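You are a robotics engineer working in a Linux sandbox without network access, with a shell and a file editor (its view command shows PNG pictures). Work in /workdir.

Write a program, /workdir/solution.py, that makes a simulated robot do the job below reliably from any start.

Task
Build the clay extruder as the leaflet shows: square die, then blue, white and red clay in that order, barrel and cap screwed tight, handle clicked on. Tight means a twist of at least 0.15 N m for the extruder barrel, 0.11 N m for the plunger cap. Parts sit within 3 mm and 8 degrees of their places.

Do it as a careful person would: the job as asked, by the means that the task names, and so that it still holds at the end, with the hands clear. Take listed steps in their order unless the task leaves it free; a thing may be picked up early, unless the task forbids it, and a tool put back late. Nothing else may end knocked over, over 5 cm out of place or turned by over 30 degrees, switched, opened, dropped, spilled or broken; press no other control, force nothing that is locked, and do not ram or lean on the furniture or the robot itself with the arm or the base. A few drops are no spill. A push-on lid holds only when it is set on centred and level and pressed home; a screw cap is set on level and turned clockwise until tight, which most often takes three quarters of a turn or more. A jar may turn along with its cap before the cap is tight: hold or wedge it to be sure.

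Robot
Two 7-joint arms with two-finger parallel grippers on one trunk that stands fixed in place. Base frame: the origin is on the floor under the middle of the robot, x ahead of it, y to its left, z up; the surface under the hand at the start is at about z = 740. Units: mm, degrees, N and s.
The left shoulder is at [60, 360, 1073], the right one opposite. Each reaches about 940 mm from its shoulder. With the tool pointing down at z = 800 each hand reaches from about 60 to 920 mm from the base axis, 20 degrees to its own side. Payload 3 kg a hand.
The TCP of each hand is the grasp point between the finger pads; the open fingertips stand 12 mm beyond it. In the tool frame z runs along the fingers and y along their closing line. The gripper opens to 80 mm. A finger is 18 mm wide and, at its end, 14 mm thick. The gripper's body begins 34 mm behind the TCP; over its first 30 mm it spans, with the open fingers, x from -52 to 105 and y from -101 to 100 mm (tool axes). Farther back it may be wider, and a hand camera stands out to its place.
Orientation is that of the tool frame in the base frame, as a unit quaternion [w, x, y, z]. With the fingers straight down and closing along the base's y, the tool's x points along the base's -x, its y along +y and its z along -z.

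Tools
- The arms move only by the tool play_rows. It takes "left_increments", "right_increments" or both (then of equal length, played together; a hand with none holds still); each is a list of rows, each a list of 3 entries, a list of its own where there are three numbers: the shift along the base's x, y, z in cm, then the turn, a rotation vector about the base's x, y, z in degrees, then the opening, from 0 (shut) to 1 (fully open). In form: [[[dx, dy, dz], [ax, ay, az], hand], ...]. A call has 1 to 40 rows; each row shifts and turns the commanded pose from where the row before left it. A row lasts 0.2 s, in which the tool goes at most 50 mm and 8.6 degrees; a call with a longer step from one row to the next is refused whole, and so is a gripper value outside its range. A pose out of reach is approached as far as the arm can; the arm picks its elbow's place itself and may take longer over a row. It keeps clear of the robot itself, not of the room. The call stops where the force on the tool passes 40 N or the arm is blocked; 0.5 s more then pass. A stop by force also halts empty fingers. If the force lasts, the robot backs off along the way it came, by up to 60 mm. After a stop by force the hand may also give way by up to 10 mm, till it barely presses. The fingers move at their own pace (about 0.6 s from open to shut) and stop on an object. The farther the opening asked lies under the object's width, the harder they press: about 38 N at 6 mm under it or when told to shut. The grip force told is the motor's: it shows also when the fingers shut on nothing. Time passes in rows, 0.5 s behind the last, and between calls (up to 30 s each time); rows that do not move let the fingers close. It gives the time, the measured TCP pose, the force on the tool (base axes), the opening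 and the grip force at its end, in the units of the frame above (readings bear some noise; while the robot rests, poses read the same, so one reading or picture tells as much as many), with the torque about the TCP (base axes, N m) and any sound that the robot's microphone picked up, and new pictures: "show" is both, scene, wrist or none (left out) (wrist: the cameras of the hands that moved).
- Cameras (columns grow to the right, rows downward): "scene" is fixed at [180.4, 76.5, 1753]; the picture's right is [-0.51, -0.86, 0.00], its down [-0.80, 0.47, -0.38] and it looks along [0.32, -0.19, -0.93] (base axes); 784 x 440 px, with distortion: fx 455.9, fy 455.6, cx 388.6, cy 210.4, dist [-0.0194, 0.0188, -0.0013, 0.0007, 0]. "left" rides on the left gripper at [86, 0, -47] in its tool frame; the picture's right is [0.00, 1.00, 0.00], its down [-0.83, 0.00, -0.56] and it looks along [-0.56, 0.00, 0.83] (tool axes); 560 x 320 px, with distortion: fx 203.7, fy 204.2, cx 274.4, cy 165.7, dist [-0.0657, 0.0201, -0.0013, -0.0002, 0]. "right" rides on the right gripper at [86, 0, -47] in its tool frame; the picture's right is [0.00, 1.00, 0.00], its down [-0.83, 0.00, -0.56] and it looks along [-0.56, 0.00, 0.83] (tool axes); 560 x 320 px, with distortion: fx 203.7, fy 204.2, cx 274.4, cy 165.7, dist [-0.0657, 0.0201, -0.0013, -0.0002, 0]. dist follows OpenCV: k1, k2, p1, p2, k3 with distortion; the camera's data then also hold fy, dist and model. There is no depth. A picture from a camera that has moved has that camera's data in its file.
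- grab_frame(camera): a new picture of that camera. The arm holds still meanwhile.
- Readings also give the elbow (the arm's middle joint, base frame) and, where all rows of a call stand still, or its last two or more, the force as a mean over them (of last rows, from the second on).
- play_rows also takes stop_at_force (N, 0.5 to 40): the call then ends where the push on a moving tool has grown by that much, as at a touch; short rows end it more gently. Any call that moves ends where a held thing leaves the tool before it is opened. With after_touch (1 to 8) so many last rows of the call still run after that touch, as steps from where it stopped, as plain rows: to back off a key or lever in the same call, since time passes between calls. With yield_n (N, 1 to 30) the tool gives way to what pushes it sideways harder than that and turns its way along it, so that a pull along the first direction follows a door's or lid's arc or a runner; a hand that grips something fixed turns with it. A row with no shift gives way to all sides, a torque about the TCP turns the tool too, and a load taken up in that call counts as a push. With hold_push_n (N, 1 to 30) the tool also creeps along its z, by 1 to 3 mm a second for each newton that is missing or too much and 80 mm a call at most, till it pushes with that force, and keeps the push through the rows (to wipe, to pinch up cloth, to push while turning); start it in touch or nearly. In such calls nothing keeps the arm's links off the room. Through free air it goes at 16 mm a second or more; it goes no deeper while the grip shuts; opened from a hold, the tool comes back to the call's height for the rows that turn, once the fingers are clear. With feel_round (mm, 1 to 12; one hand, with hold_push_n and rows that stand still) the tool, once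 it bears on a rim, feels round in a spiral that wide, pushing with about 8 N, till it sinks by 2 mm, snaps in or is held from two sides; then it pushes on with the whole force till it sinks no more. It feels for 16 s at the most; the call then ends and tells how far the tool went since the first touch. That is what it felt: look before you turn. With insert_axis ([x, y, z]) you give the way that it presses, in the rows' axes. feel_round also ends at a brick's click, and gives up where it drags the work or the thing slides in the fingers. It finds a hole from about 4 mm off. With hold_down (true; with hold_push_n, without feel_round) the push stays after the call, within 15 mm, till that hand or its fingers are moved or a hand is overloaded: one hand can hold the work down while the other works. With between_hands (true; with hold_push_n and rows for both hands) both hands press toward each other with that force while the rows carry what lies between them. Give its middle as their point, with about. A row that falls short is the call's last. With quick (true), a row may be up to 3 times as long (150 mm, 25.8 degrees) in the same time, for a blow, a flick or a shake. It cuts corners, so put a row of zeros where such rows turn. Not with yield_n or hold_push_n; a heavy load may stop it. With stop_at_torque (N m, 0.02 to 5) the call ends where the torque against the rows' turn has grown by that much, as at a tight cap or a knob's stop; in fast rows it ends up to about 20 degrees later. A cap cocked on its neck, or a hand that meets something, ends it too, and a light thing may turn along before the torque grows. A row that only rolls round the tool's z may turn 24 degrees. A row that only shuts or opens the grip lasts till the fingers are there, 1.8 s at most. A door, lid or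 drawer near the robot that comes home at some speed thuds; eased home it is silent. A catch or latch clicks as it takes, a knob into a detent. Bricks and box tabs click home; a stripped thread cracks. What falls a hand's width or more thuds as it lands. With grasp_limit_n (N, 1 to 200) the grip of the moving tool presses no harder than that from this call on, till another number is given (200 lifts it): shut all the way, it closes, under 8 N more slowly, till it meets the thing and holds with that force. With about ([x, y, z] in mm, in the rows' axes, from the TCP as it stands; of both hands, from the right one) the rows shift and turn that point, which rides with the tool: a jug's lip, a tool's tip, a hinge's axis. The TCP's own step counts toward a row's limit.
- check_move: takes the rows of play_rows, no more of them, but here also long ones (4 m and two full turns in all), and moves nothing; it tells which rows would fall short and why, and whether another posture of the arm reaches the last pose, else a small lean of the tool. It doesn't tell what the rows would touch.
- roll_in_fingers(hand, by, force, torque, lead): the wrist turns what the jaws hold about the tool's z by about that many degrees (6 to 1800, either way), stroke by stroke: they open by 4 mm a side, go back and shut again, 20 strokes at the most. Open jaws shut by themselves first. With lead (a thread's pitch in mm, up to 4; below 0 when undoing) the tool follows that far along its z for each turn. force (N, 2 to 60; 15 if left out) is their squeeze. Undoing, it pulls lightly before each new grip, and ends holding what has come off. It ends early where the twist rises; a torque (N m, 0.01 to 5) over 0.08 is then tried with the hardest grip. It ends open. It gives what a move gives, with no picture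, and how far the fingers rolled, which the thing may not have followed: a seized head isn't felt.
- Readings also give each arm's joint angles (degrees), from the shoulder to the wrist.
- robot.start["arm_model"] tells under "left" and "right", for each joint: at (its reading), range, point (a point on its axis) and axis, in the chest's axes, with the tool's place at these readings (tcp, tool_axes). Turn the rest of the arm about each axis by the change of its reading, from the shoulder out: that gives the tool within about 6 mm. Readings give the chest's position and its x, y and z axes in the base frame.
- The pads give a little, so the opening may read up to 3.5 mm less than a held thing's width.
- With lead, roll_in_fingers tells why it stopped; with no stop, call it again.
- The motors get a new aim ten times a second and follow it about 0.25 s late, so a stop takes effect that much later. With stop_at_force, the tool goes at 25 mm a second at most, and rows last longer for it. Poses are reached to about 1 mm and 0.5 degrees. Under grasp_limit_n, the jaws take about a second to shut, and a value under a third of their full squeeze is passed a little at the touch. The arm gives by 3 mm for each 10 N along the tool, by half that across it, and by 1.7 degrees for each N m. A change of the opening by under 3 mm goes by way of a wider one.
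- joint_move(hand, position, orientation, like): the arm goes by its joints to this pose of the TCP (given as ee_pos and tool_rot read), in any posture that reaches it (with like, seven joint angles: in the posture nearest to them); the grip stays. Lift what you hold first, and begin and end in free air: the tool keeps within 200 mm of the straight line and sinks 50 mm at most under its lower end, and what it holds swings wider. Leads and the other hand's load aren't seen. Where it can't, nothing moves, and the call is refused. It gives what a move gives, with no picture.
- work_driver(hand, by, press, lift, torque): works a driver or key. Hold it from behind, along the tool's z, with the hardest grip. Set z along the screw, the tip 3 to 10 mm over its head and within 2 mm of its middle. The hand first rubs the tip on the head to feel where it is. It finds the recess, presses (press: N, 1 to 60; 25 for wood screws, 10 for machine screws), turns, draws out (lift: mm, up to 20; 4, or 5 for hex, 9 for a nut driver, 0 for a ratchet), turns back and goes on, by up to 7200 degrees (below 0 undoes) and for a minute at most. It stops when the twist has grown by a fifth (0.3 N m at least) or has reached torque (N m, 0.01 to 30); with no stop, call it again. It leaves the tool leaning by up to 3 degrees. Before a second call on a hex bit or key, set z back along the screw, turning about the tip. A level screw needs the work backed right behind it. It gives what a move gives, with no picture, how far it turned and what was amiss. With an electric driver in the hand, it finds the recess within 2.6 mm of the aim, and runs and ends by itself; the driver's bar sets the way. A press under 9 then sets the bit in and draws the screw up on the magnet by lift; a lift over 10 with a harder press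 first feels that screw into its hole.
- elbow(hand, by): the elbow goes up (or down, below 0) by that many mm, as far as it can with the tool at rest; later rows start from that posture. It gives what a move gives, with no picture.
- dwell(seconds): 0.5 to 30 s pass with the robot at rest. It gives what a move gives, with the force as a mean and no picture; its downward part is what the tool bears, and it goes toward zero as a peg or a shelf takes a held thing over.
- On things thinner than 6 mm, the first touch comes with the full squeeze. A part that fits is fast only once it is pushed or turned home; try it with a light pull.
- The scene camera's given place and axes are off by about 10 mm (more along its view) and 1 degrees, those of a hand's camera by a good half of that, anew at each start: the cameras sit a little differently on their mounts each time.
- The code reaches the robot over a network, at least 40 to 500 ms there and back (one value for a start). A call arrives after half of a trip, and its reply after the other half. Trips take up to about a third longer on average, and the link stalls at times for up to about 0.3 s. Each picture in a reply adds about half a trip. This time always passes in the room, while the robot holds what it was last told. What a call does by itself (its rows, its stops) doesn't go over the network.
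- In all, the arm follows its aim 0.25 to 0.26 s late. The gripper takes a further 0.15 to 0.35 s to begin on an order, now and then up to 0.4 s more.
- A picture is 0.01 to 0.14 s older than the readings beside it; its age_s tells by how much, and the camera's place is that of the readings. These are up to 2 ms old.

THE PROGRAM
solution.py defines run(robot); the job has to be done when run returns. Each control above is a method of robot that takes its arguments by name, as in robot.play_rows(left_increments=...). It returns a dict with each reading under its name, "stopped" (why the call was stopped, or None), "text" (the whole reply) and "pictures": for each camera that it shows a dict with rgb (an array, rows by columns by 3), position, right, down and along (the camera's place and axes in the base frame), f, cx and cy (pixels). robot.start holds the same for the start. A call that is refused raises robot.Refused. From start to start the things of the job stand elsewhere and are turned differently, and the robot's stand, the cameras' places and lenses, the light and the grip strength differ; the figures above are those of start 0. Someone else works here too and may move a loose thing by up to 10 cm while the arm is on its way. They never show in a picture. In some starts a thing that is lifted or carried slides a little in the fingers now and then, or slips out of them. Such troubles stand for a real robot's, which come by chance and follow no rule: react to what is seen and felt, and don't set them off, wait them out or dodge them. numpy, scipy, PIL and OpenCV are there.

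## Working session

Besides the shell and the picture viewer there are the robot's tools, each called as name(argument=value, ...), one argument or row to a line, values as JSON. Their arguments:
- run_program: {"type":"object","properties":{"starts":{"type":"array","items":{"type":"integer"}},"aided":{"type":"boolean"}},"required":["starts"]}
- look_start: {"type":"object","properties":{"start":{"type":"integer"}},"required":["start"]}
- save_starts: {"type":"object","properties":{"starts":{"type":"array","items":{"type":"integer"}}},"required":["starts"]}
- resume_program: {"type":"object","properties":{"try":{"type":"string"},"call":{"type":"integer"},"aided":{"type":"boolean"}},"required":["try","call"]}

Start 0 reads:
t: 0.0
left_ee_pos: [664.9, 151.0, 1062.4]
left_tool_rot: [0.0, 0.0, 1.0, 0.0]
left_force: [-1.0, -0.2, 0.5]
left_ft_torque: [-0.03, -0.01, 0.0]
left_grip_width: 79.8
left_gripper_force: 0.1
left_joint angles: [13.2, 16.5, 6.6, 98.0, -2.1, 65.7, 20.4]
left_elbow: [221.6, 313.2, 1351.6]
right_ee_pos: [454.9, -261.5, 1069.9]
right_tool_rot: [0.0, 0.0, 1.0, 0.0]
right_force: [-0.7, 0.1, 0.3]
right_ft_torque: [-0.01, -0.02, 0.04]
right_grip_width: 79.9
right_gripper_force: 0.0
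right_joint angles: [8.4, -24.6, 5.2, 144.0, 2.5, 60.4, 11.9]
right_elbow: [4.7, -361.3, 1395.9]
chest position: [-0.1, 0.1, 1073.1]
chest axes: [[1.0, 0.0004, 0.0], [-0.0004, 1.0, 0.0], [0.0, 0.0, 1.0]]
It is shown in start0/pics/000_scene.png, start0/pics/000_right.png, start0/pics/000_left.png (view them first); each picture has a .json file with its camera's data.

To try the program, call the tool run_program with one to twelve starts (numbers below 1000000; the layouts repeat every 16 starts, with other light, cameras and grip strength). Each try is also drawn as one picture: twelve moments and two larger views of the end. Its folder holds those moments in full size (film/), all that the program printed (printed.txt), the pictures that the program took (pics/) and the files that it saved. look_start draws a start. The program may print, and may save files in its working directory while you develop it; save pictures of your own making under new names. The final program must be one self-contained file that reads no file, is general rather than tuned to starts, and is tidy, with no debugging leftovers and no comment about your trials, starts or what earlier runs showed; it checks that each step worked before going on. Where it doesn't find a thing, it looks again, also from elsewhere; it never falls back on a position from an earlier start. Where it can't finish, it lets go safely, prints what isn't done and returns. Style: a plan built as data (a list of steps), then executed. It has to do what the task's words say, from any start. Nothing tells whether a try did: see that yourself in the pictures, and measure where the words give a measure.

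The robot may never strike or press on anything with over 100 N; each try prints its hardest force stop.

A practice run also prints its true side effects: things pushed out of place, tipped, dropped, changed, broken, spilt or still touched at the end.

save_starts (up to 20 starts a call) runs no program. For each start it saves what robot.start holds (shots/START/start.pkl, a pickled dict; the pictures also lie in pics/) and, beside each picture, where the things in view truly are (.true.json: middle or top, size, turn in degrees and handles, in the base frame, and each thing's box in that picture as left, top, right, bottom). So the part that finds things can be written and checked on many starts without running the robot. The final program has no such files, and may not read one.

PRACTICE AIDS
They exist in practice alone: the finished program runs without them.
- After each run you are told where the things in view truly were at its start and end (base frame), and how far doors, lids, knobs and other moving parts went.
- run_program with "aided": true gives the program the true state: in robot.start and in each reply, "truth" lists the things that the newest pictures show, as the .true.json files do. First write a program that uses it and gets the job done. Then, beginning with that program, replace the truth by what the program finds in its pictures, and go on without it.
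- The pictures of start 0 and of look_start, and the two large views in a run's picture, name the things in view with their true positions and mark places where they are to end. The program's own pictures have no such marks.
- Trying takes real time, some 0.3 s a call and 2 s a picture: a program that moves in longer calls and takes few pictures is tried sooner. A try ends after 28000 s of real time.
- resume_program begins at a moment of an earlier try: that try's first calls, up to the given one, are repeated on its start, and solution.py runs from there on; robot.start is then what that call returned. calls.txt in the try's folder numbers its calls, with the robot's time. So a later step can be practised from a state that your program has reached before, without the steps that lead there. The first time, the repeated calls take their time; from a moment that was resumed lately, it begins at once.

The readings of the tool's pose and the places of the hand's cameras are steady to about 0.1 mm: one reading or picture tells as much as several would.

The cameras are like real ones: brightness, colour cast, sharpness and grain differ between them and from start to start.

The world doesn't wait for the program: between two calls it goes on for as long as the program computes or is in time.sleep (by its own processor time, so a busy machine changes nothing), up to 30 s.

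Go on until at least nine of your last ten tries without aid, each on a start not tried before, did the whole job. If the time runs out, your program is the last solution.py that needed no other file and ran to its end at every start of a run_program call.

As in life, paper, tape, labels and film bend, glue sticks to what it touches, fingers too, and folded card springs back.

```bash
cd /workdir; ls -laR . | head -50; cat start0/pics/*.json; nproc; python3 -c "import cv2, scipy, numpy; print(cv2.__version__, scipy.__version__, numpy.__version__)"
```

```text
.:
total 16
drwxr-xr-x  4 agent agent 4096 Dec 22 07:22 .
drwxr-xr-x 22 root  root  4096 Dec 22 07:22 ..
drwxr-xr-x  2 agent agent 4096 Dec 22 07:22 pics
drwxr-xr-x  3 agent agent 4096 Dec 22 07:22 start0

./pics:
total 8
drwxr-xr-x 2 agent agent 4096 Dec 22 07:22 .
drwxr-xr-x 4 agent agent 4096 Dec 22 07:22 ..

./start0:
total 12
drwxr-xr-x 3 agent agent 4096 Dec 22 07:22 .
drwxr-xr-x 4 agent agent 4096 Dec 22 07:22 ..
drwxr-xr-x 2 agent agent 4096 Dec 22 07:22 pics

./start0/pics:
total 908
drwxr-xr-x 2 agent agent   4096 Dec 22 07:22 .
drwxr-xr-x 3 agent agent   4096 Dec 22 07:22 ..
-rw-r--r-- 1 agent agent    275 Jan  1  1970 000_left.json
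-rw-r--r-- 1 agent agent 239782 Jan  1  1970 000_left.png
-rw-r--r-- 1 agent agent    275 Jan  1  1970 000_right.json
-rw-r--r-- 1 agent agent 228909 Jan  1  1970 000_right.png
-rw-r--r-- 1 agent agent    273 Jan  1  1970 000_scene.json
-rw-r--r-- 1 agent agent 434683 Jan  1  1970 000_scene.png
{"position": [579.0, 150.8, 1109.0], "right": [-0.0008, 1.0, -0.0008], "down": [0.8275, 0.0011, 0.5615], "along": [0.5615, -0.0001, -0.8275], "f": 203.7, "cx": 274.4, "cy": 165.7, "fy": 204.2, "dist": [-0.0657, 0.0201, -0.0013, -0.0002, 0], "model": "radial", "age_s": 0.043}{"position": [368.7, -261.4, 1116.9], "right": [-0.0008, 1.0, -0.0007], "down": [0.8274, 0.001, 0.5616], "along": [0.5616, -0.0001, -0.8274], "f": 203.7, "cx": 274.4, "cy": 165.7, "fy": 204.2, "dist": [-0.0657, 0.0201, -0.0013, -0.0002, 0], "model": "radial", "age_s": 0.025}{"position": [180.4, 76.5, 1753.0], "right": [-0.5082, -0.8612, 0.0], "down": [-0.7981, 0.471, -0.3758], "along": [0.3236, -0.191, -0.9267], "f": 455.9, "cx": 388.6, "cy": 210.4, "fy": 455.6, "dist": [-0.0194, 0.0188, -0.0013, 0.0007, 0], "model": "radial", "age_s": 0.054}2
4.12.0 1.16.1 2.3.5
```

View /workdir/start0/pics/000_scene.png

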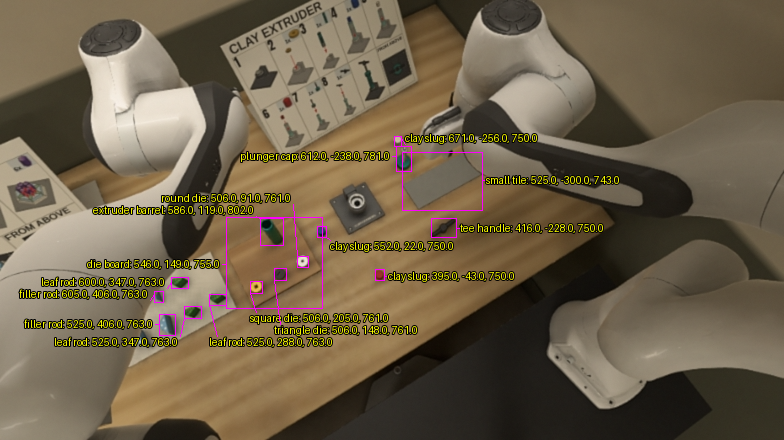

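View /workdir/start0/pics/000_right.png

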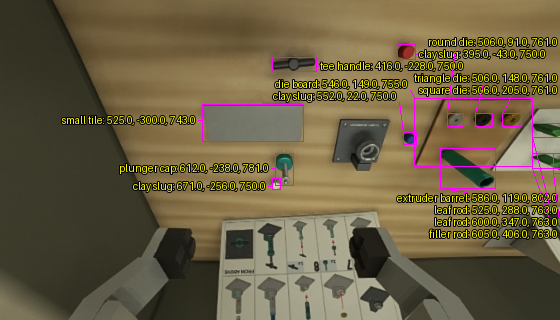

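View /workdir/start0/pics/000_left.png

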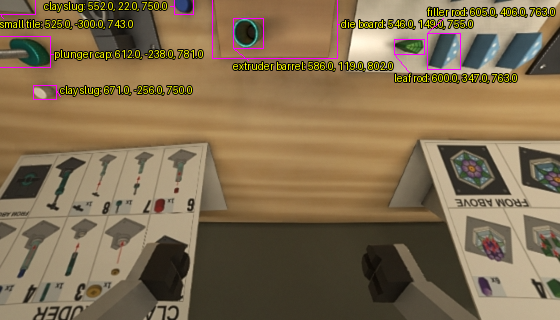

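save_starts(
  starts=[0,1,2,3,4,5,6,7,8,9,10,11,12,13,14,15],
)

```text
shots/0: start.pkl, pics/000_scene.true.json, pics/000_right.true.json, pics/000_left.true.json
shots/1: start.pkl, pics/000_scene.true.json, pics/000_right.true.json, pics/000_left.true.json
shots/2: start.pkl, pics/000_scene.true.json, pics/000_right.true.json, pics/000_left.true.json
shots/3: start.pkl, pics/000_scene.true.json, pics/000_right.true.json, pics/000_left.true.json
shots/4: start.pkl, pics/000_scene.true.json, pics/000_right.true.json, pics/000_left.true.json
shots/5: start.pkl, pics/000_scene.true.json, pics/000_right.true.json, pics/000_left.true.json
shots/6: start.pkl, pics/000_scene.true.json, pics/000_right.true.json, pics/000_left.true.json
shots/7: start.pkl, pics/000_scene.true.json, pics/000_right.true.json, pics/000_left.true.json
shots/8: start.pkl, pics/000_scene.true.json, pics/000_right.true.json, pics/000_left.true.json
shots/9: start.pkl, pics/000_scene.true.json, pics/000_right.true.json, pics/000_left.true.json
shots/10: start.pkl, pics/000_scene.true.json, pics/000_right.true.json, pics/000_left.true.json
shots/11: start.pkl, pics/000_scene.true.json, pics/000_right.true.json, pics/000_left.true.json
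shots/12: start.pkl, pics/000_scene.true.json, pics/000_right.true.json, pics/000_left.true.json
shots/13: start.pkl, pics/000_scene.true.json, pics/000_right.true.json, pics/000_left.true.json
shots/14: start.pkl, pics/000_scene.true.json, pics/000_right.true.json, pics/000_left.true.json
shots/15: start.pkl, pics/000_scene.true.json, pics/000_right.true.json, pics/000_left.true.json
```

```bash
cd /workdir; ls -R shots | head -30; cat shots/0/pics/*scene.true.json
```

```text
shots:
0
1
10
11
12
13
14
15
2
3
4
5
6
7
8
9

shots/0:
pics
start.pkl

shots/0/pics:
000_left.json
000_left.png
000_left.true.json
000_right.json
000_right.png
000_right.true.json
000_scene.json
{"time_s": 0.0, "things": [{"name": "square die", "centre": [506.0, 205.0, 761.0], "size": [26.0, 26.0, 6.0], "yaw": -90.0, "tilt": 0, "foot_top_z": [758.0, 764.0], "box": [250, 281, 262, 293]}, {"name": "clay slug", "centre": [552.0, 22.0, 750.0], "size": [19.0, 19.0, 20.0], "yaw": -46.0, "tilt": 0, "foot_top_z": [740.0, 760.0], "box": [317, 226, 326, 237]}, {"name": "clay slug", "centre": [671.0, -256.0, 750.0], "size": [19.0, 19.0, 20.0], "yaw": -151.0, "tilt": 0, "foot_top_z": [740.0, 760.0], "box": [394, 136, 401, 146]}, {"name": "clay slug", "centre": [395.0, -43.0, 750.0], "size": [19.0, 19.0, 20.0], "yaw": -132.0, "tilt": 0, "foot_top_z": [740.0, 760.0], "box": [375, 269, 384, 280]}, {"name": "extruder barrel", "centre": [586.0, 119.0, 802.0], "size": [26.0, 25.0, 105.0], "yaw": -90.0, "tilt": 0, "foot_top_z": [750.0, 855.0], "box": [260, 218, 283, 245]}, {"name": "plunger cap", "centre": [612.0, -238.0, 781.0], "size": [36.0, 36.0, 83.0], "yaw": -78.0, "tilt": 0, "foot_top_z": [740.0, 823.0], "box": [396, 146, 411, 171]}, {"name": "tee handle", "centre": [416.0, -228.0, 750.0], "size": [70.0, 20.0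, 20.0], "yaw": -84.0, "tilt": 0, "foot_top_z": [740.0, 760.0], "box": [431, 218, 456, 237]}, {"name": "small tile", "centre": [525.0, -300.0, 743.0], "size": [190.0, 75.0, 6.0], "yaw": -90.0, "tilt": 0, "foot_top_z": [740.0, 746.0], "box": [402, 152, 482, 210]}, {"name": "die board", "centre": [546.0, 149.0, 755.0], "size": [170.0, 150.0, 30.0], "yaw": -90.0, "tilt": 0, "foot_top_z": [740.0, 770.0], "box": [226, 217, 322, 308]}, {"name": "triangle die", "centre": [506.0, 148.0, 761.0], "size": [26.0, 26.0, 6.0], "yaw": -90.0, "tilt": 0, "foot_top_z": [758.0, 764.0], "box": [274, 268, 286, 280]}, {"name": "round die", "centre": [506.0, 91.0, 761.0], "size": [26.0, 26.0, 6.0], "yaw": -90.0, "tilt": 0, "foot_top_z": [758.0, 764.0], "box": [297, 256, 308, 267]}, {"name": "leaf rod", "centre": [525.0, 288.0, 763.0], "size": [27.0, 18.0, 34.0], "yaw": -103.0, "tilt": 0, "foot_top_z": [746.0, 780.0], "box": [209, 294, 226, 305]}, {"name": "leaf rod", "centre": [600.0, 347.0, 763.0], "size": [27.0, 18.0, 34.0], "yaw": -91.0, "tilt": 0, "foot_top_z": [746.0, 780.0], "box": [171, 277, 188, 288]}, {"name": "leaf rod", "centre": [525.0, 347.0, 763.0], "size": [27.0, 18.0, 34.0], "yaw": -80.0, "tilt": 0, "foot_top_z": [746.0, 780.0], "box": [184, 306, 201, 318]}, {"name": "filler rod", "centre": [605.0, 406.0, 763.0], "size": [14.0, 45.0, 34.0], "yaw": -90.0, "tilt": 0, "foot_top_z": [746.0, 780.0], "box": [154, 291, 163, 302]}, {"name": "filler rod", "centre": [525.0, 406.0, 763.0], "size": [14.0, 45.0, 34.0], "yaw": -97.0, "tilt": 0, "foot_top_z": [746.0, 780.0], "box": [159, 314, 175, 335]}]}
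```

```bash
cd /workdir; cat > mont.py <<'E'
import sys, cv2, numpy as np
def mont(files, cols, scale=1.0, out='/tmp/m.png'):
    ims=[cv2.imread(f) if isinstance(f,str) else f for f in files]
    ims=[cv2.resize(i,None,fx=scale,fy=scale,interpolation=cv2.INTER_CUBIC) for i in ims]
    h=max(i.shape[0] for i in ims); w=max(i.shape[1] for i in ims)
    rows=(len(ims)+cols-1)//cols
    M=np.zeros((rows*h,cols*w,3),np.uint8)
    for k,i in enumerate(ims):
        r,c=divmod(k,cols); M[r*h:r*h+i.shape[0],c*w:c*w+i.shape[1]]=i
    cv2.imwrite(out,M)
if __name__=='__main__':
    mont(sys.argv[4:],int(sys.argv[2]),float(sys.argv[3]),sys.argv[1])
E
python3 mont.py /tmp/a.png 2 1 shots/{0,1,2,3,4,5}/pics/000_scene.png
python3 - <<'E'
import cv2,pickle,json
im=cv2.imread('shots/0/pics/000_scene.png')
cv2.imwrite('/tmp/b.png',cv2.resize(im[0:170,210:430],None,fx=6,fy=6,interpolation=cv2.INTER_CUBIC))
s=pickle.load(open('shots/0/start.pkl','rb'))
for k,v in s.items():
    if k=='pictures':
        for c,p in v.items(): print(c,{a:(b if a!='rgb' else b.shape) for a,b in p.items()})
    else: print(k,repr(v))
for i in range(16):
    seen={}
    for c in ['scene','left','right']:
        for t in json.load(open(f'shots/{i}/pics/000_{c}.true.json'))['things']:
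            if 'rod' in t['name']: continue
            seen[(t['name'],tuple(t['centre']))]=t
    print(i,'; '.join(f"{k[0]} {[int(x) for x in k[1]]} {t['yaw']:.0f}" for k,t in sorted(seen.items())))
E
```

```text
stopped None
text 't: 0.0\nleft_ee_pos: [664.9, 151.0, 1062.4]\nleft_tool_rot: [0.0, 0.0, 1.0, 0.0]\nleft_force: [-1.0, -0.2, 0.5]\nleft_ft_torque: [-0.03, -0.01, 0.0]\nleft_grip_width: 79.8\nleft_gripper_force: 0.1\nleft_joint angles: [13.2, 16.5, 6.6, 98.0, -2.1, 65.7, 20.4]\nleft_elbow: [221.6, 313.2, 1351.6]\nright_ee_pos: [454.9, -261.5, 1069.9]\nright_tool_rot: [0.0, 0.0, 1.0, 0.0]\nright_force: [-0.7, 0.1, 0.3]\nright_ft_torque: [-0.01, -0.02, 0.04]\nright_grip_width: 79.9\nright_gripper_force: 0.0\nright_joint angles: [8.4, -24.6, 5.2, 144.0, 2.5, 60.4, 11.9]\nright_elbow: [4.7, -361.3, 1395.9]\nchest position: [-0.1, 0.1, 1073.1]\nchest axes: [[1.0, 0.0004, 0.0], [-0.0004, 1.0, 0.0], [0.0, 0.0, 1.0]]'
t 0.0
left_ee_pos [664.9, 151.0, 1062.4]
left_tool_rot [0.0, 0.0, 1.0, 0.0]
left_force [-1.0, -0.2, 0.5]
left_ft_torque [-0.03, -0.01, 0.0]
left_grip_width 79.8
left_gripper_force 0.1
left_joint angles [13.2, 16.5, 6.6, 98.0, -2.1, 65.7, 20.4]
left_elbow [221.6, 313.2, 1351.6]
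right_ee_pos [454.9, -261.5, 1069.9]
right_tool_rot [0.0, 0.0, 1.0, 0.0]
right_force [-0.7, 0.1, 0.3]
right_ft_torque [-0.01, -0.02, 0.04]
right_grip_width 79.9
right_gripper_force 0.0
right_joint angles [8.4, -24.6, 5.2, 144.0, 2.5, 60.4, 11.9]
right_elbow [4.7, -361.3, 1395.9]
chest position [-0.1, 0.1, 1073.1]
chest axes [[1.0, 0.0004, 0.0], [-0.0004, 1.0, 0.0], [0.0, 0.0, 1.0]]
scene {'position': array([ 180.4,   76.5, 1753. ]), 'right': array([-0.5082, -0.8612,  0.    ]), 'down': array([-0.7981,  0.471 , -0.3758]), 'along': array([ 0.3236, -0.191 , -0.9267]), 'f': 455.9, 'cx': 388.6, 'cy': 210.4, 'fy': 455.6, 'dist': array([-0.0194,  0.0188, -0.0013,  0.0007,  0.    ]), 'model': 'radial', 'age_s': 0.054, 'rgb': (440, 784, 3)}
right {'position': array([ 368.7, -261.4, 1116.9]), 'right': array([-8.e-04,  1.e+00, -7.e-04]), 'down': array([0.8274, 0.001 , 0.5616]), 'along': array([ 5.616e-01, -1.000e-04, -8.274e-01]), 'f': 203.7, 'cx': 274.4, 'cy': 165.7, 'fy': 204.2, 'dist': array([-0.0657,  0.0201, -0.0013, -0.0002,  0.    ]), 'model': 'radial', 'age_s': 0.025, 'rgb': (320, 560, 3)}
left {'position': array([ 579. ,  150.8, 1109. ]), 'right': array([-8.e-04,  1.e+00, -8.e-04]), 'down': array([0.8275, 0.0011, 0.5615]), 'along': array([ 5.615e-01, -1.000e-04, -8.275e-01]), 'f': 203.7, 'cx': 274.4, 'cy': 165.7, 'fy': 204.2, 'dist': array([-0.0657,  0.0201, -0.0013, -0.0002,  0.    ]), 'model': 'radial', 'age_s': 0.043, 'rgb': (320, 560, 3)}
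arm_model {'left': {'at': [13.18, 16.49, 6.63, 97.98, -2.06, 65.65, 20.41], 'range': [[-164.0, 164.0], [-99.0, 99.0], [-164.0, 164.0], [6.0, 174.0], [-164.0, 164.0], [-33.0, 179.0], [-209.0, 119.0]], 'point': [[60.0, 360.0, 0.0], [60.0, 360.0, 0.0], [147.4, 339.5, 303.0], [221.7, 312.4, 279.7], [582.5, 181.4, 196.5], [582.5, 181.4, 196.5], [665.0, 150.8, 89.5]], 'axis': [[0.0, 0.0, -1.0], [0.228, 0.9737, 0.0], [-0.2764, 0.0647, -0.9589], [0.3343, 0.9419, -0.0328], [-0.8539, 0.3174, 0.4124], [0.3484, 0.9374, 0.0], [0.0001, 0.0, 1.0]], 'slides': [False, False, False, False, False, False, False], 'tcp': [665.0, 150.8, -10.5], 'tool_axes': [[-1.0, -0.0004, 0.0001], [-0.0004, 1.0, 0.0], [-0.0001, 0.0, -1.0]]}, 'right': {'at': [8.39, -24.56, 5.21, 144.04, 2.49, 60.45, 11.88], 'range': [[-164.0, 164.0], [-99.0, 99.0], [-164.0, 164.0], [6.0, 174.0], [-164.0, 164.0], [-33.0, 179.0], [-209.0, 119.0]], 'point': [[60.0, -360.0, 0.0], [60.0, -360.0, 0.0], [-69.9, -379.2, 287.4], [2.9, -360.8, 321.6], [368.8, -280.0, 203.9], [368.8, -280.0, 203.9], [454.9, -261.9, 96.9]], 'axis': [[0.0, 0.0, 1.0], [-0.1459, 0.9893, 0.0], [-0.4112, -0.0607, 0.9095], [-0.227, 0.9732, -0.0378], [0.8512, 0.1795, -0.4932], [-0.2063, 0.9785, 0.0], [0.0001, 0.0, -1.0]], 'slides': [False, False, False, False, False, False, False], 'tcp': [454.9, -261.9, -3.1], 'tool_axes': [[-1.0, -0.0004, -0.0001], [-0.0004, 1.0, 0.0], [0.0001, 0.0, -1.0]]}}
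0 clay slug [395, -43, 750] -132; clay slug [552, 22, 750] -46; clay slug [671, -256, 750] -151; die board [546, 149, 755] -90; extruder barrel [586, 119, 802] -90; plunger cap [612, -238, 781] -78; round die [506, 91, 761] -90; small tile [525, -300, 743] -90; square die [506, 205, 761] -90; tee handle [416, -228, 750] -84; triangle die [506, 148, 761] -90
1 clay slug [553, -64, 753] -156; clay slug [641, -130, 750] -26; clay slug [717, -77, 750] -53; die board [613, 195, 755] -89; extruder barrel [653, 166, 802] -89; plunger cap [569, 69, 781] -80; round die [574, 137, 761] -89; small tile [575, -250, 743] -90; square die [571, 251, 761] -89; tee handle [677, -283, 750] 167; triangle die [573, 194, 761] -89
2 clay slug [765, -186, 750] 93; clay slug [825, 7, 750] 45; clay slug [896, -370, 750] -145; clay work tile [715, 455, 743] -90; die board [626, 145, 755] -77; extruder barrel [672, 125, 802] -77; plunger cap [825, -123, 781] 5; round die [600, 80, 761] -77; small tile [675, -250, 743] -90; square die [574, 191, 761] -77; tee handle [702, -99, 750] -17; triangle die [587, 136, 761] -77
3 clay slug [628, -122, 750] 104; clay slug [674, -108, 750] 56; clay slug [691, -20, 750] 89; die board [560, 179, 755] -91; extruder barrel [600, 149, 802] -91; plunger cap [502, -99, 781] -97; round die [520, 123, 761] -91; small tile [575, -250, 743] -90; square die [521, 237, 761] -91; tee handle [664, -188, 750] 54; triangle die [520, 180, 761] -91
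4 clay slug [446, -328, 750] -7; clay slug [503, -187, 750] -69; clay slug [594, -9, 750] -10; die board [681, 153, 755] -91; extruder barrel [720, 123, 802] -91; plunger cap [562, -62, 781] 54; round die [640, 97, 761] -91; small tile [625, -300, 743] -90; square die [642, 211, 761] -91; tee handle [708, -456, 750] 111; triangle die [641, 154, 761] -91
5 clay slug [488, -331, 750] -32; clay slug [728, -156, 750] -28; clay slug [754, -46, 750] -73; die board [608, 159, 755] -96; extruder barrel [644, 124, 802] -96; plunger cap [481, -55, 781] 35; round die [562, 106, 761] -96; small tile [575, -250, 743] -90; square die [574, 220, 761] -96; tee handle [457, -263, 750] 137; triangle die [568, 163, 761] -96
6 clay slug [479, -43, 750] 1; clay slug [486, -376, 750] 150; clay slug [614, -120, 756] 98; die board [693, 141, 755] -79; extruder barrel [738, 119, 802] -79; plunger cap [581, -15, 781] -91; round die [665, 77, 761] -79; small tile [622, -211, 743] -96; square die [643, 189, 761] -79; tee handle [767, -171, 750] 103; triangle die [654, 133, 761] -79
7 clay slug [811, -388, 750] 142; clay slug [840, -290, 750] -153; clay slug [844, -220, 750] 9; clay work tile [765, 355, 743] -90; die board [791, 98, 755] -102; extruder barrel [824, 61, 802] -102; plunger cap [862, -70, 781] 33; round die [740, 50, 761] -102; square die [763, 162, 761] -102; tee handle [668, -70, 750] 136; triangle die [752, 106, 761] -102
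8 clay slug [384, -205, 750] 36; clay slug [609, 2, 750] 25; clay slug [662, -210, 750] 50; die board [535, 147, 755] -86; extruder barrel [577, 120, 802] -86; plunger cap [663, -73, 781] 137; round die [498, 88, 761] -86; small tile [525, -300, 743] -90; square die [491, 202, 761] -86; tee handle [749, -274, 750] 109; triangle die [495, 145, 761] -86
9 clay slug [478, -344, 750] 91; clay slug [675, -185, 750] -10; clay slug [679, -303, 750] 44; die board [571, 147, 755] -94; extruder barrel [609, 114, 802] -94; leaflet [873, -16, 873] -88; plunger cap [529, -195, 781] 82; round die [528, 92, 761] -94; small tile [539, -339, 743] -86; square die [535, 206, 761] -94; tee handle [368, -262, 750] 96; triangle die [532, 149, 761] -94
10 clay slug [547, -204, 756] -53; clay slug [627, -278, 750] 73; clay slug [661, -418, 750] 131; die board [586, 132, 755] -112; extruder barrel [612, 89, 802] -112; plunger cap [657, -170, 781] 146; round die [527, 95, 761] -112; small tile [520, -243, 743] -87; square die [571, 200, 761] -112; tee handle [679, -295, 750] 75; triangle die [549, 148, 761] -112
11 clay slug [502, -209, 756] 1; clay slug [551, -263, 756] -131; clay slug [767, -183, 750] 96; clay work tile [665, 355, 743] -90; extruder barrel [753, 21, 802] -91; plunger cap [681, -363, 781] 17; small tile [542, -292, 743] -58; square die [675, 109, 761] -91; tee handle [760, -324, 750] -104; triangle die [673, 52, 761] -91
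12 clay slug [474, -10, 750] 99; clay slug [585, 28, 750] 69; clay slug [647, -27, 750] 130; die board [495, 153, 755] -91; extruder barrel [535, 122, 802] -91; plunger cap [340, -248, 781] 89; round die [454, 97, 761] -91; small tile [525, -300, 743] -90; square die [456, 210, 761] -91; tee handle [620, -189, 750] 34; triangle die [455, 153, 761] -91
13 clay slug [506, -38, 750] -71; clay slug [692, -145, 750] 128; clay slug [779, -172, 750] -132; clay work tile [615, 455, 743] -90; die board [647, 139, 755] -91; extruder barrel [686, 108, 802] -91; plunger cap [725, -92, 781] 21; round die [606, 83, 761] -91; small tile [575, -250, 743] -90; square die [608, 197, 761] -91; tee handle [736, -292, 750] -30; triangle die [607, 140, 761] -91
14 clay slug [662, -126, 750] 91; clay slug [718, -403, 750] -7; clay slug [813, -39, 750] -21; clay work tile [715, 455, 743] -90; die board [595, 161, 755] -95; extruder barrel [632, 128, 802] -95; plunger cap [808, -144, 781] 153; round die [550, 108, 761] -95; square die [560, 221, 761] -95; tee handle [813, -244, 750] 73; triangle die [555, 164, 761] -95
15 clay slug [461, -457, 750] -116; clay slug [479, -287, 756] 91; clay slug [543, -199, 750] 44; die board [449, 135, 755] -97; extruder barrel [484, 101, 802] -97; leaflet [810, -144, 873] -84; plunger cap [434, -19, 781] 109; small tile [419, -244, 743] -54; square die [416, 197, 761] -97; tee handle [606, -174, 750] 84; triangle die [409, 140, 761] -97
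```

View /tmp/a.png

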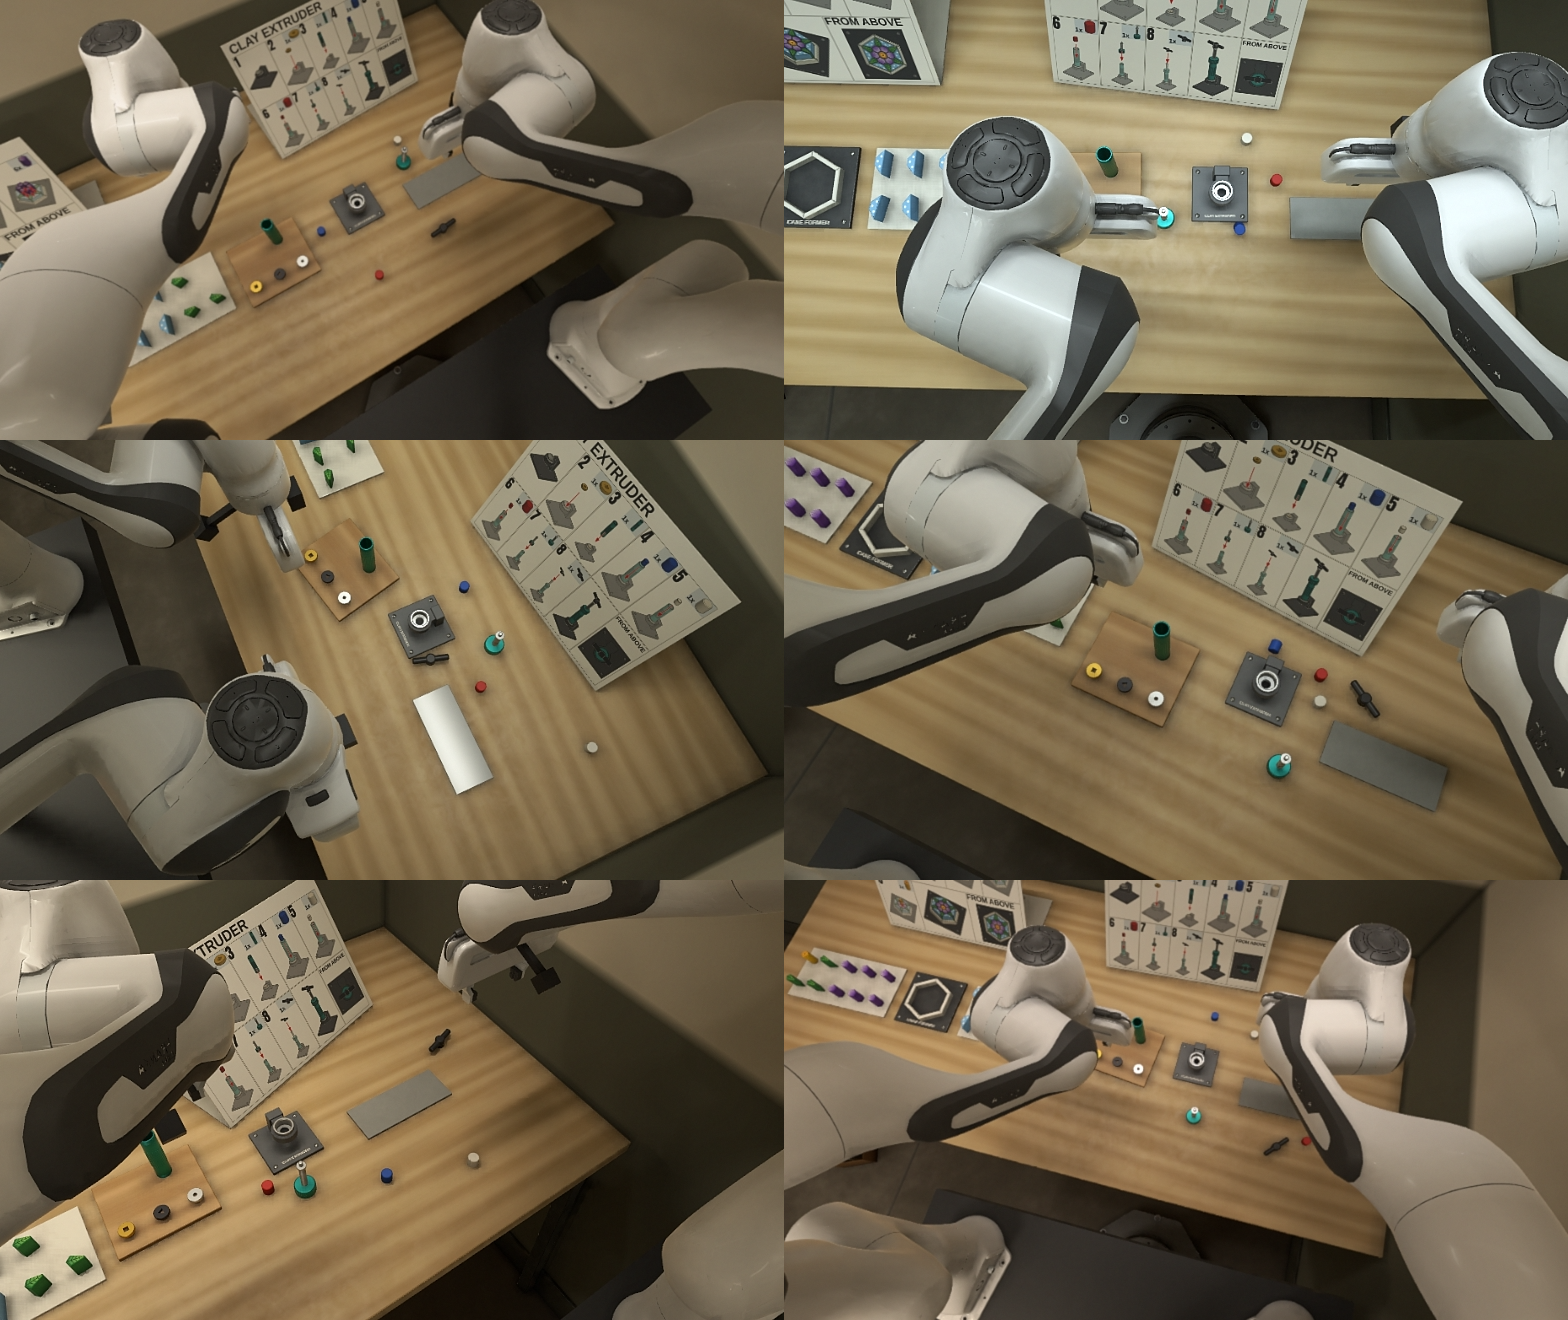

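View /tmp/b.png

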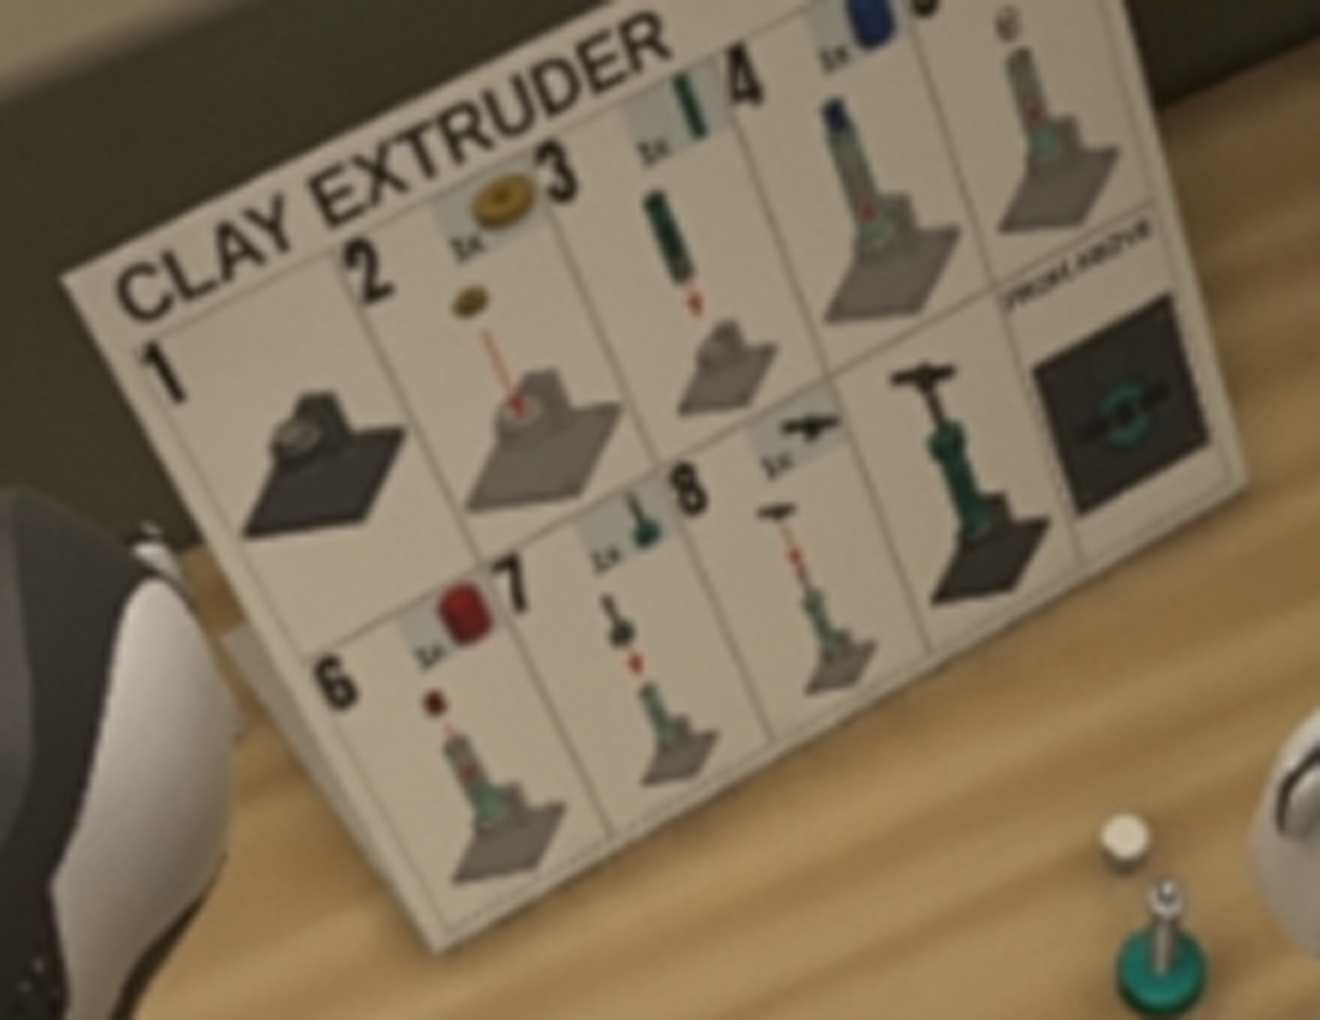

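```bash
cd /workdir; python3 mont.py /tmp/a.png 2 1 shots/{6,7,8,9,10,11,12,13,14,15}/pics/000_scene.png
python3 - <<'E'
import pickle,json
for i in range(16):
    s=pickle.load(open(f'shots/{i}/start.pkl','rb'))
    p=s['pictures']
    print(i,s['left_ee_pos'],s['left_tool_rot'],s['right_ee_pos'],s['right_tool_rot'],s['chest position'],'f',p['left']['f'],p['right']['f'],p['left']['rgb'].shape, p['scene']['rgb'].shape,p['scene']['f'],p['scene']['position'], p['left']['position']-s['left_ee_pos'], p['left']['along'], p['left']['model'])
E
```

```text
0 [664.9, 151.0, 1062.4] [0.0, 0.0, 1.0, 0.0] [454.9, -261.5, 1069.9] [0.0, 0.0, 1.0, 0.0] [-0.1, 0.1, 1073.1] f 203.7 203.7 (320, 560, 3) (440, 784, 3) 455.9 [ 180.4   76.5 1753. ] [-85.9  -0.2  46.6] [ 5.615e-01 -1.000e-04 -8.275e-01] radial
1 [496.2, 168.8, 1088.3] [0.0, 0.0, 1.0, 0.0] [572.7, -220.4, 1047.3] [0.0, 0.0, 1.0, 0.0] [0.0, 0.1, 1073.1] f 203.7 203.7 (320, 560, 3) (440, 784, 3) 569.1 [ 398.7   51.6 1732.6] [-86.1   0.1  46.8] [ 0.5632 -0.001  -0.8263] radial
2 [536.1, 136.9, 1004.6] [0.0, 0.0, 1.0, 0.0] [472.2, -219.1, 1089.6] [0.0, 0.0, 1.0, 0.0] [-0.1, 0.0, 1073.1] f 203.7 203.7 (320, 560, 3) (440, 784, 3) 539.5 [ 549.2 -321.8 1767.3] [-86.2  -0.3  47. ] [ 0.5624 -0.0019 -0.8269] radial
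3 [549.1, 249.6, 1065.8] [0.0, 0.0, 1.0, 0.0] [638.0, -272.2, 1055.9] [0.0, 0.0, 1.0, 0.0] [-0.2, -0.1, 1073.0] f 203.7 203.7 (320, 560, 3) (440, 784, 3) 599.2 [ 271.7  -17.9 1700. ] [-85.7  -0.1  46.5] [ 0.5629  0.0012 -0.8265] radial
4 [539.0, 100.8, 1098.5] [0.0, 0.0, 1.0, 0.0] [550.0, -413.7, 1031.1] [0.0, 0.0, 1.0, 0.0] [-0.2, -0.1, 1073.0] f 203.7 203.7 (320, 560, 3) (440, 784, 3) 599.2 [  59.6  117.  1601.2] [-86.   -0.1  47. ] [ 0.5617  0.0012 -0.8273] radial
5 [522.2, 181.2, 1016.7] [0.0, 0.0, 1.0, 0.0] [601.2, -223.6, 1051.1] [0.0, 0.0, 1.0, 0.0] [-0.0, 0.1, 1073.1] f 203.7 203.7 (320, 560, 3) (440, 784, 3) 422.4 [ 248.8  -68.3 1754.9] [-86.   -0.3  46.5] [ 0.5622  0.0014 -0.827 ] radial
6 [649.8, 258.2, 1042.1] [0.0, 0.0, 1.0, 0.0] [509.6, -228.8, 1059.6] [0.0, 0.0, 1.0, 0.0] [0.0, -0.1, 1073.0] f 203.7 203.7 (320, 560, 3) (440, 784, 3) 512.4 [ 341.3  124.1 1688.1] [-85.8  -0.6  46.7] [ 5.613e-01  2.000e-04 -8.276e-01] radial
7 [639.6, 156.3, 1015.8] [0.0, 0.0, 1.0, 0.0] [460.6, -259.9, 1044.2] [0.0, 0.0, 1.0, 0.0] [0.0, -0.1, 1073.1] f 203.7 203.7 (320, 560, 3) (440, 784, 3) 590.2 [ 439.4 -256.1 1699.5] [-85.6  -0.2  46.5] [ 5.627e-01  4.000e-04 -8.267e-01] radial
8 [565.0, 196.8, 1034.6] [0.0, 0.0, 1.0, 0.0] [509.4, -270.7, 1035.5] [0.0, -0.001, 1.0, 0.0] [0.1, 0.0, 1072.8] f 203.7 203.7 (320, 560, 3) (440, 784, 3) 599.2 [ -28.7   51.9 2065. ] [-85.8  -0.2  47. ] [ 5.623e-01 -1.000e-04 -8.269e-01] radial
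9 [656.5, 184.2, 1035.3] [0.0, 0.0, 1.0, 0.0] [548.2, -335.2, 1068.6] [0.0, 0.0, 1.0, 0.0] [-0.1, 0.1, 1073.0] f 203.7 203.7 (320, 560, 3) (440, 784, 3) 575.5 [ 156.4 -149.8 1717.5] [-85.9   0.2  46.8] [ 5.616e-01  2.000e-04 -8.274e-01] radial
10 [520.2, 201.9, 1067.2] [0.0, 0.001, 1.0, 0.0] [522.5, -255.8, 1020.5] [0.0, 0.0, 1.0, 0.0] [-0.0, 0.1, 1072.9] f 203.7 203.7 (320, 560, 3) (440, 784, 3) 599.2 [ 147.   612.3 1051.3] [-86.    0.   46.6] [ 5.618e-01  7.000e-04 -8.272e-01] radial
11 [575.4, 199.2, 1015.5] [0.0, 0.0, 1.0, 0.0] [620.8, -317.9, 1020.9] [0.0, 0.0, 1.0, 0.0] [-0.0, 0.0, 1073.0] f 203.7 203.7 (320, 560, 3) (440, 784, 3) 599.2 [ 486.5  134.  1741. ] [-85.6  -0.1  46.6] [ 5.623e-01  6.000e-04 -8.270e-01] radial
12 [570.7, 218.6, 1015.9] [0.0, 0.0, 1.0, 0.0] [583.3, -282.4, 1036.7] [0.0, 0.0, 1.0, 0.0] [0.1, 0.1, 1073.0] f 203.7 203.7 (320, 560, 3) (440, 784, 3) 545.1 [ 336.6  -21.7 1738.4] [-85.6  -0.3  46.7] [ 0.5629  0.0011 -0.8266] radial
13 [490.2, 201.5, 1004.8] [0.0, 0.0, 1.0, 0.0] [535.8, -280.4, 1013.6] [0.0, 0.0, 1.0, 0.0] [-0.2, -0.1, 1072.8] f 203.7 203.7 (320, 560, 3) (440, 784, 3) 568.8 [ 416.   -87.7 1705.7] [-85.4   0.1  47. ] [ 0.5614 -0.0014 -0.8276] radial
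14 [619.9, 257.2, 1031.9] [0.0, 0.0, 1.0, 0.0] [515.8, -320.7, 1086.6] [0.0, 0.0, 1.0, 0.0] [0.2, -0.0, 1073.0] f 203.7 203.7 (320, 560, 3) (440, 784, 3) 599.2 [ 466.2 -244.1 1755.6] [-85.7  -0.1  46.8] [ 5.610e-01 -3.000e-04 -8.278e-01] radial
15 [631.8, 180.8, 1063.1] [0.0, 0.0, 1.0, 0.0] [518.2, -262.6, 1031.8] [0.0, 0.0, 1.0, 0.0] [0.0, -0.0, 1073.0] f 203.7 203.7 (320, 560, 3) (440, 784, 3) 439.9 [ 150.1   40.4 1709.9] [-85.5   0.1  46.9] [ 5.627e-01  2.000e-04 -8.268e-01] radial
```

View /tmp/a.png

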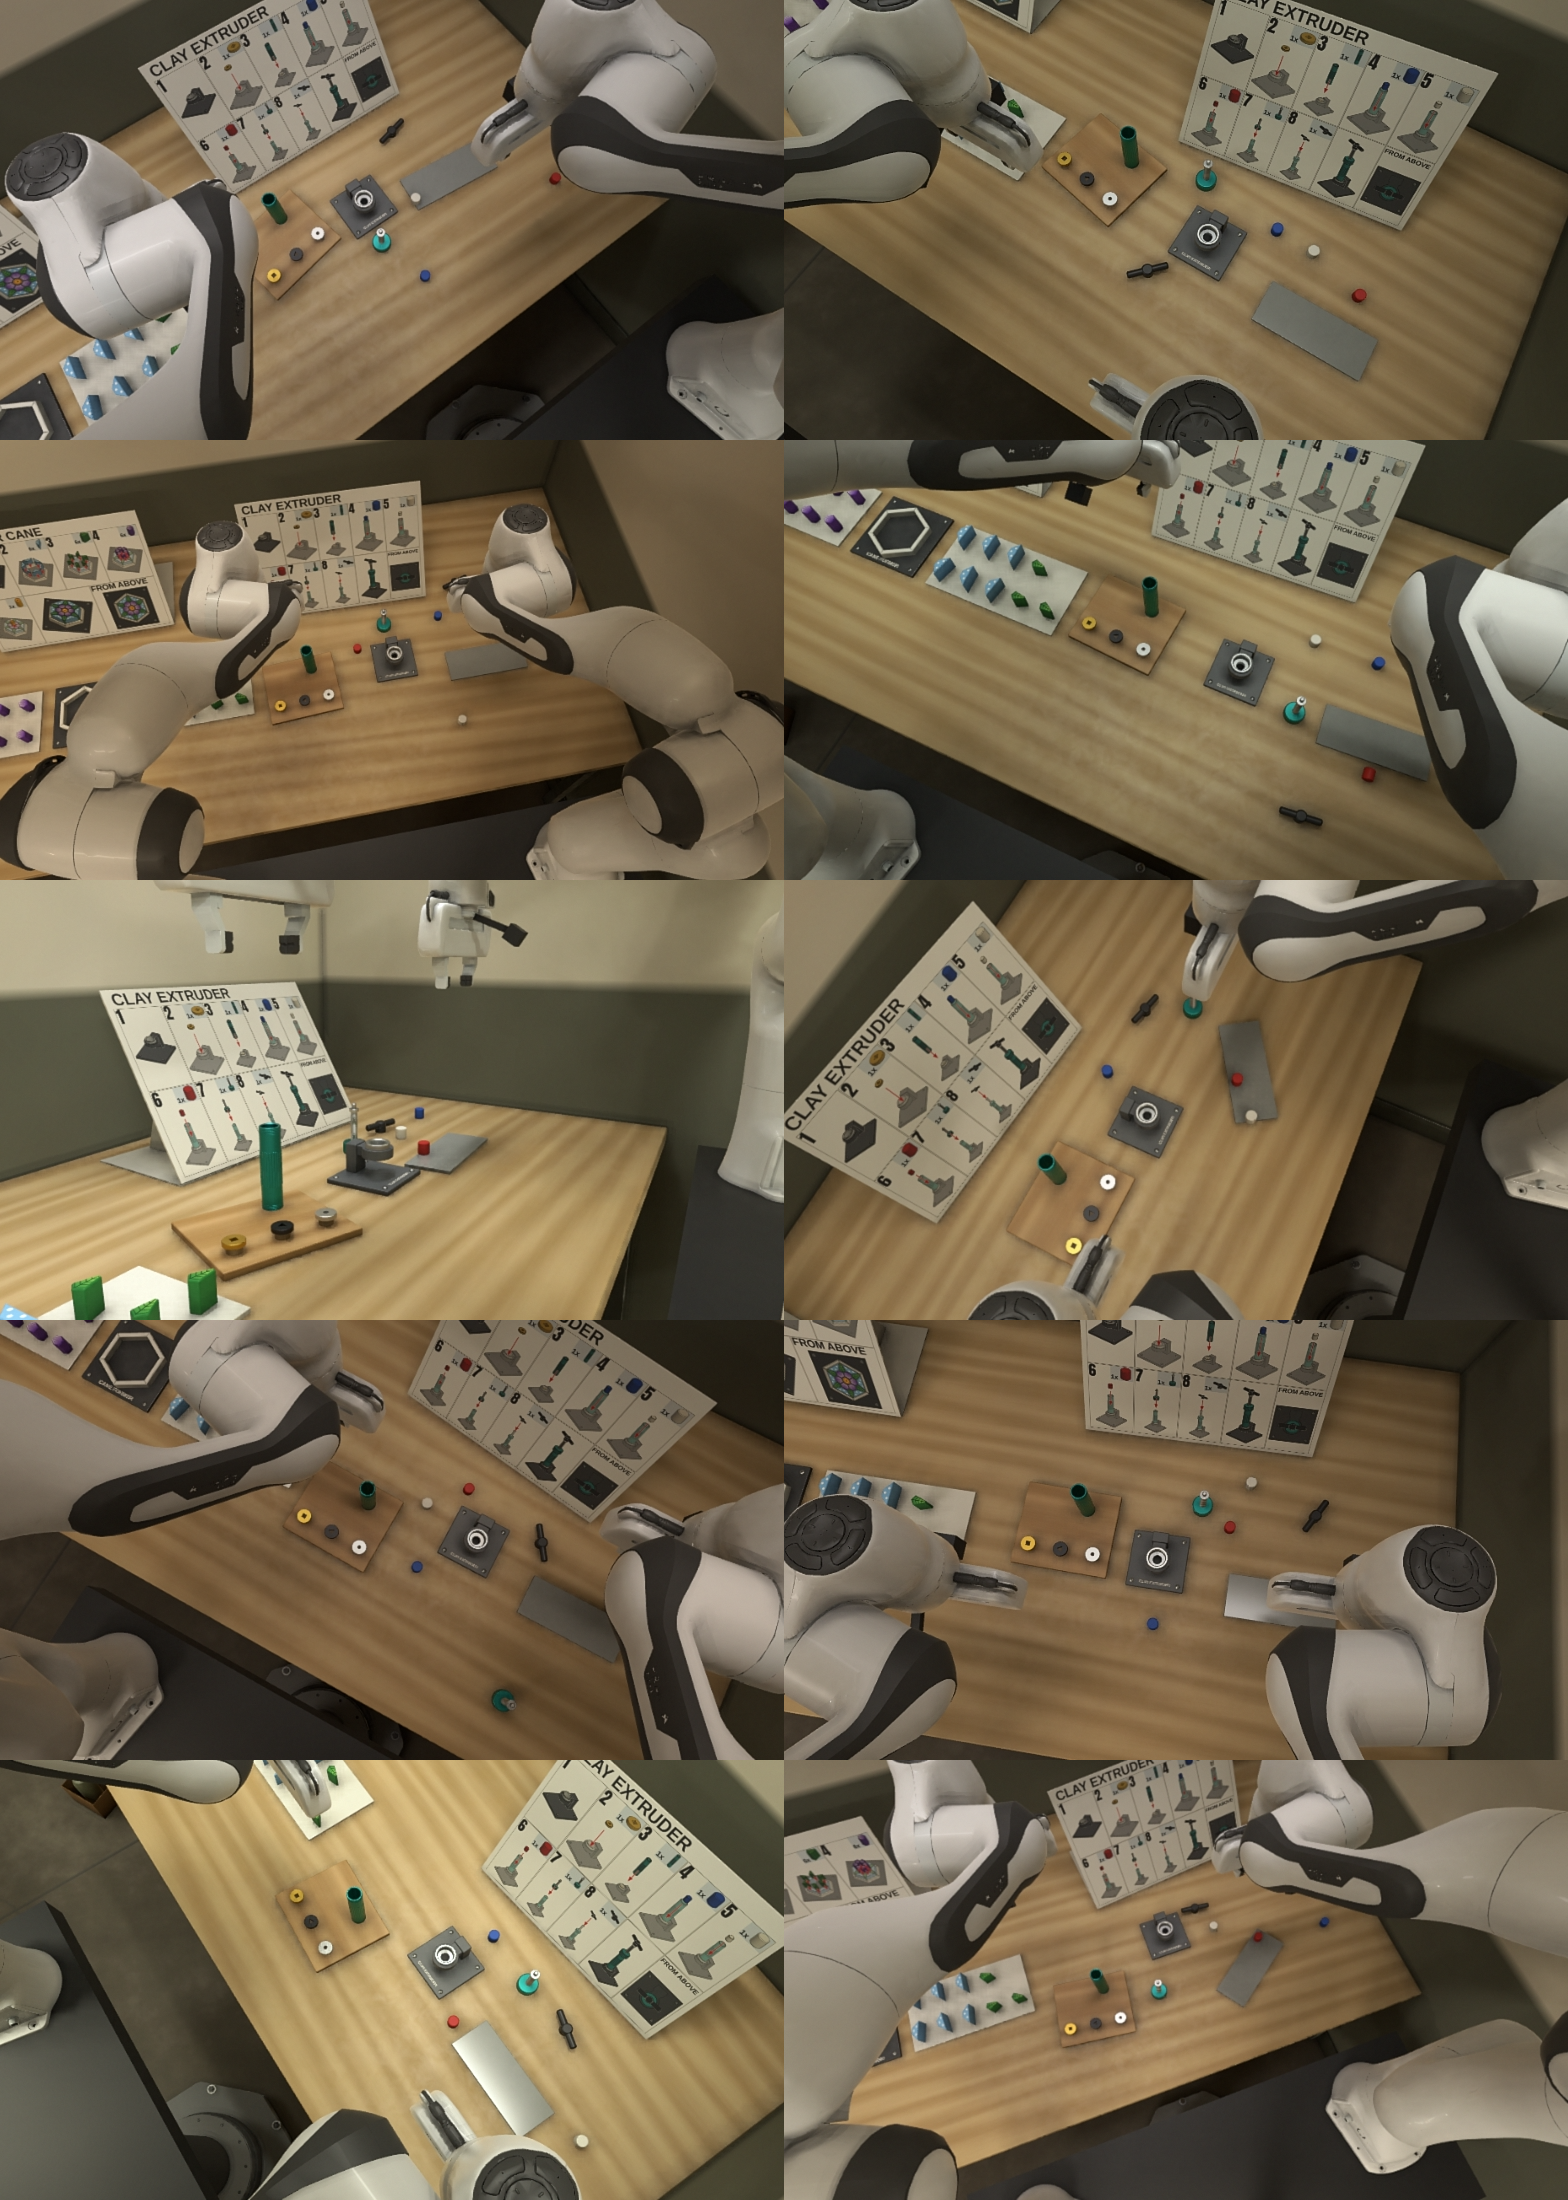

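```bash
cd /workdir; python3 - <<'E'
import cv2,pickle,json
im=cv2.imread('shots/10/pics/000_scene.png')
cv2.imwrite('/tmp/b.png',cv2.resize(im[205:400,200:450],None,fx=6,fy=6,interpolation=cv2.INTER_CUBIC))
E
```

```text
(no output)
```

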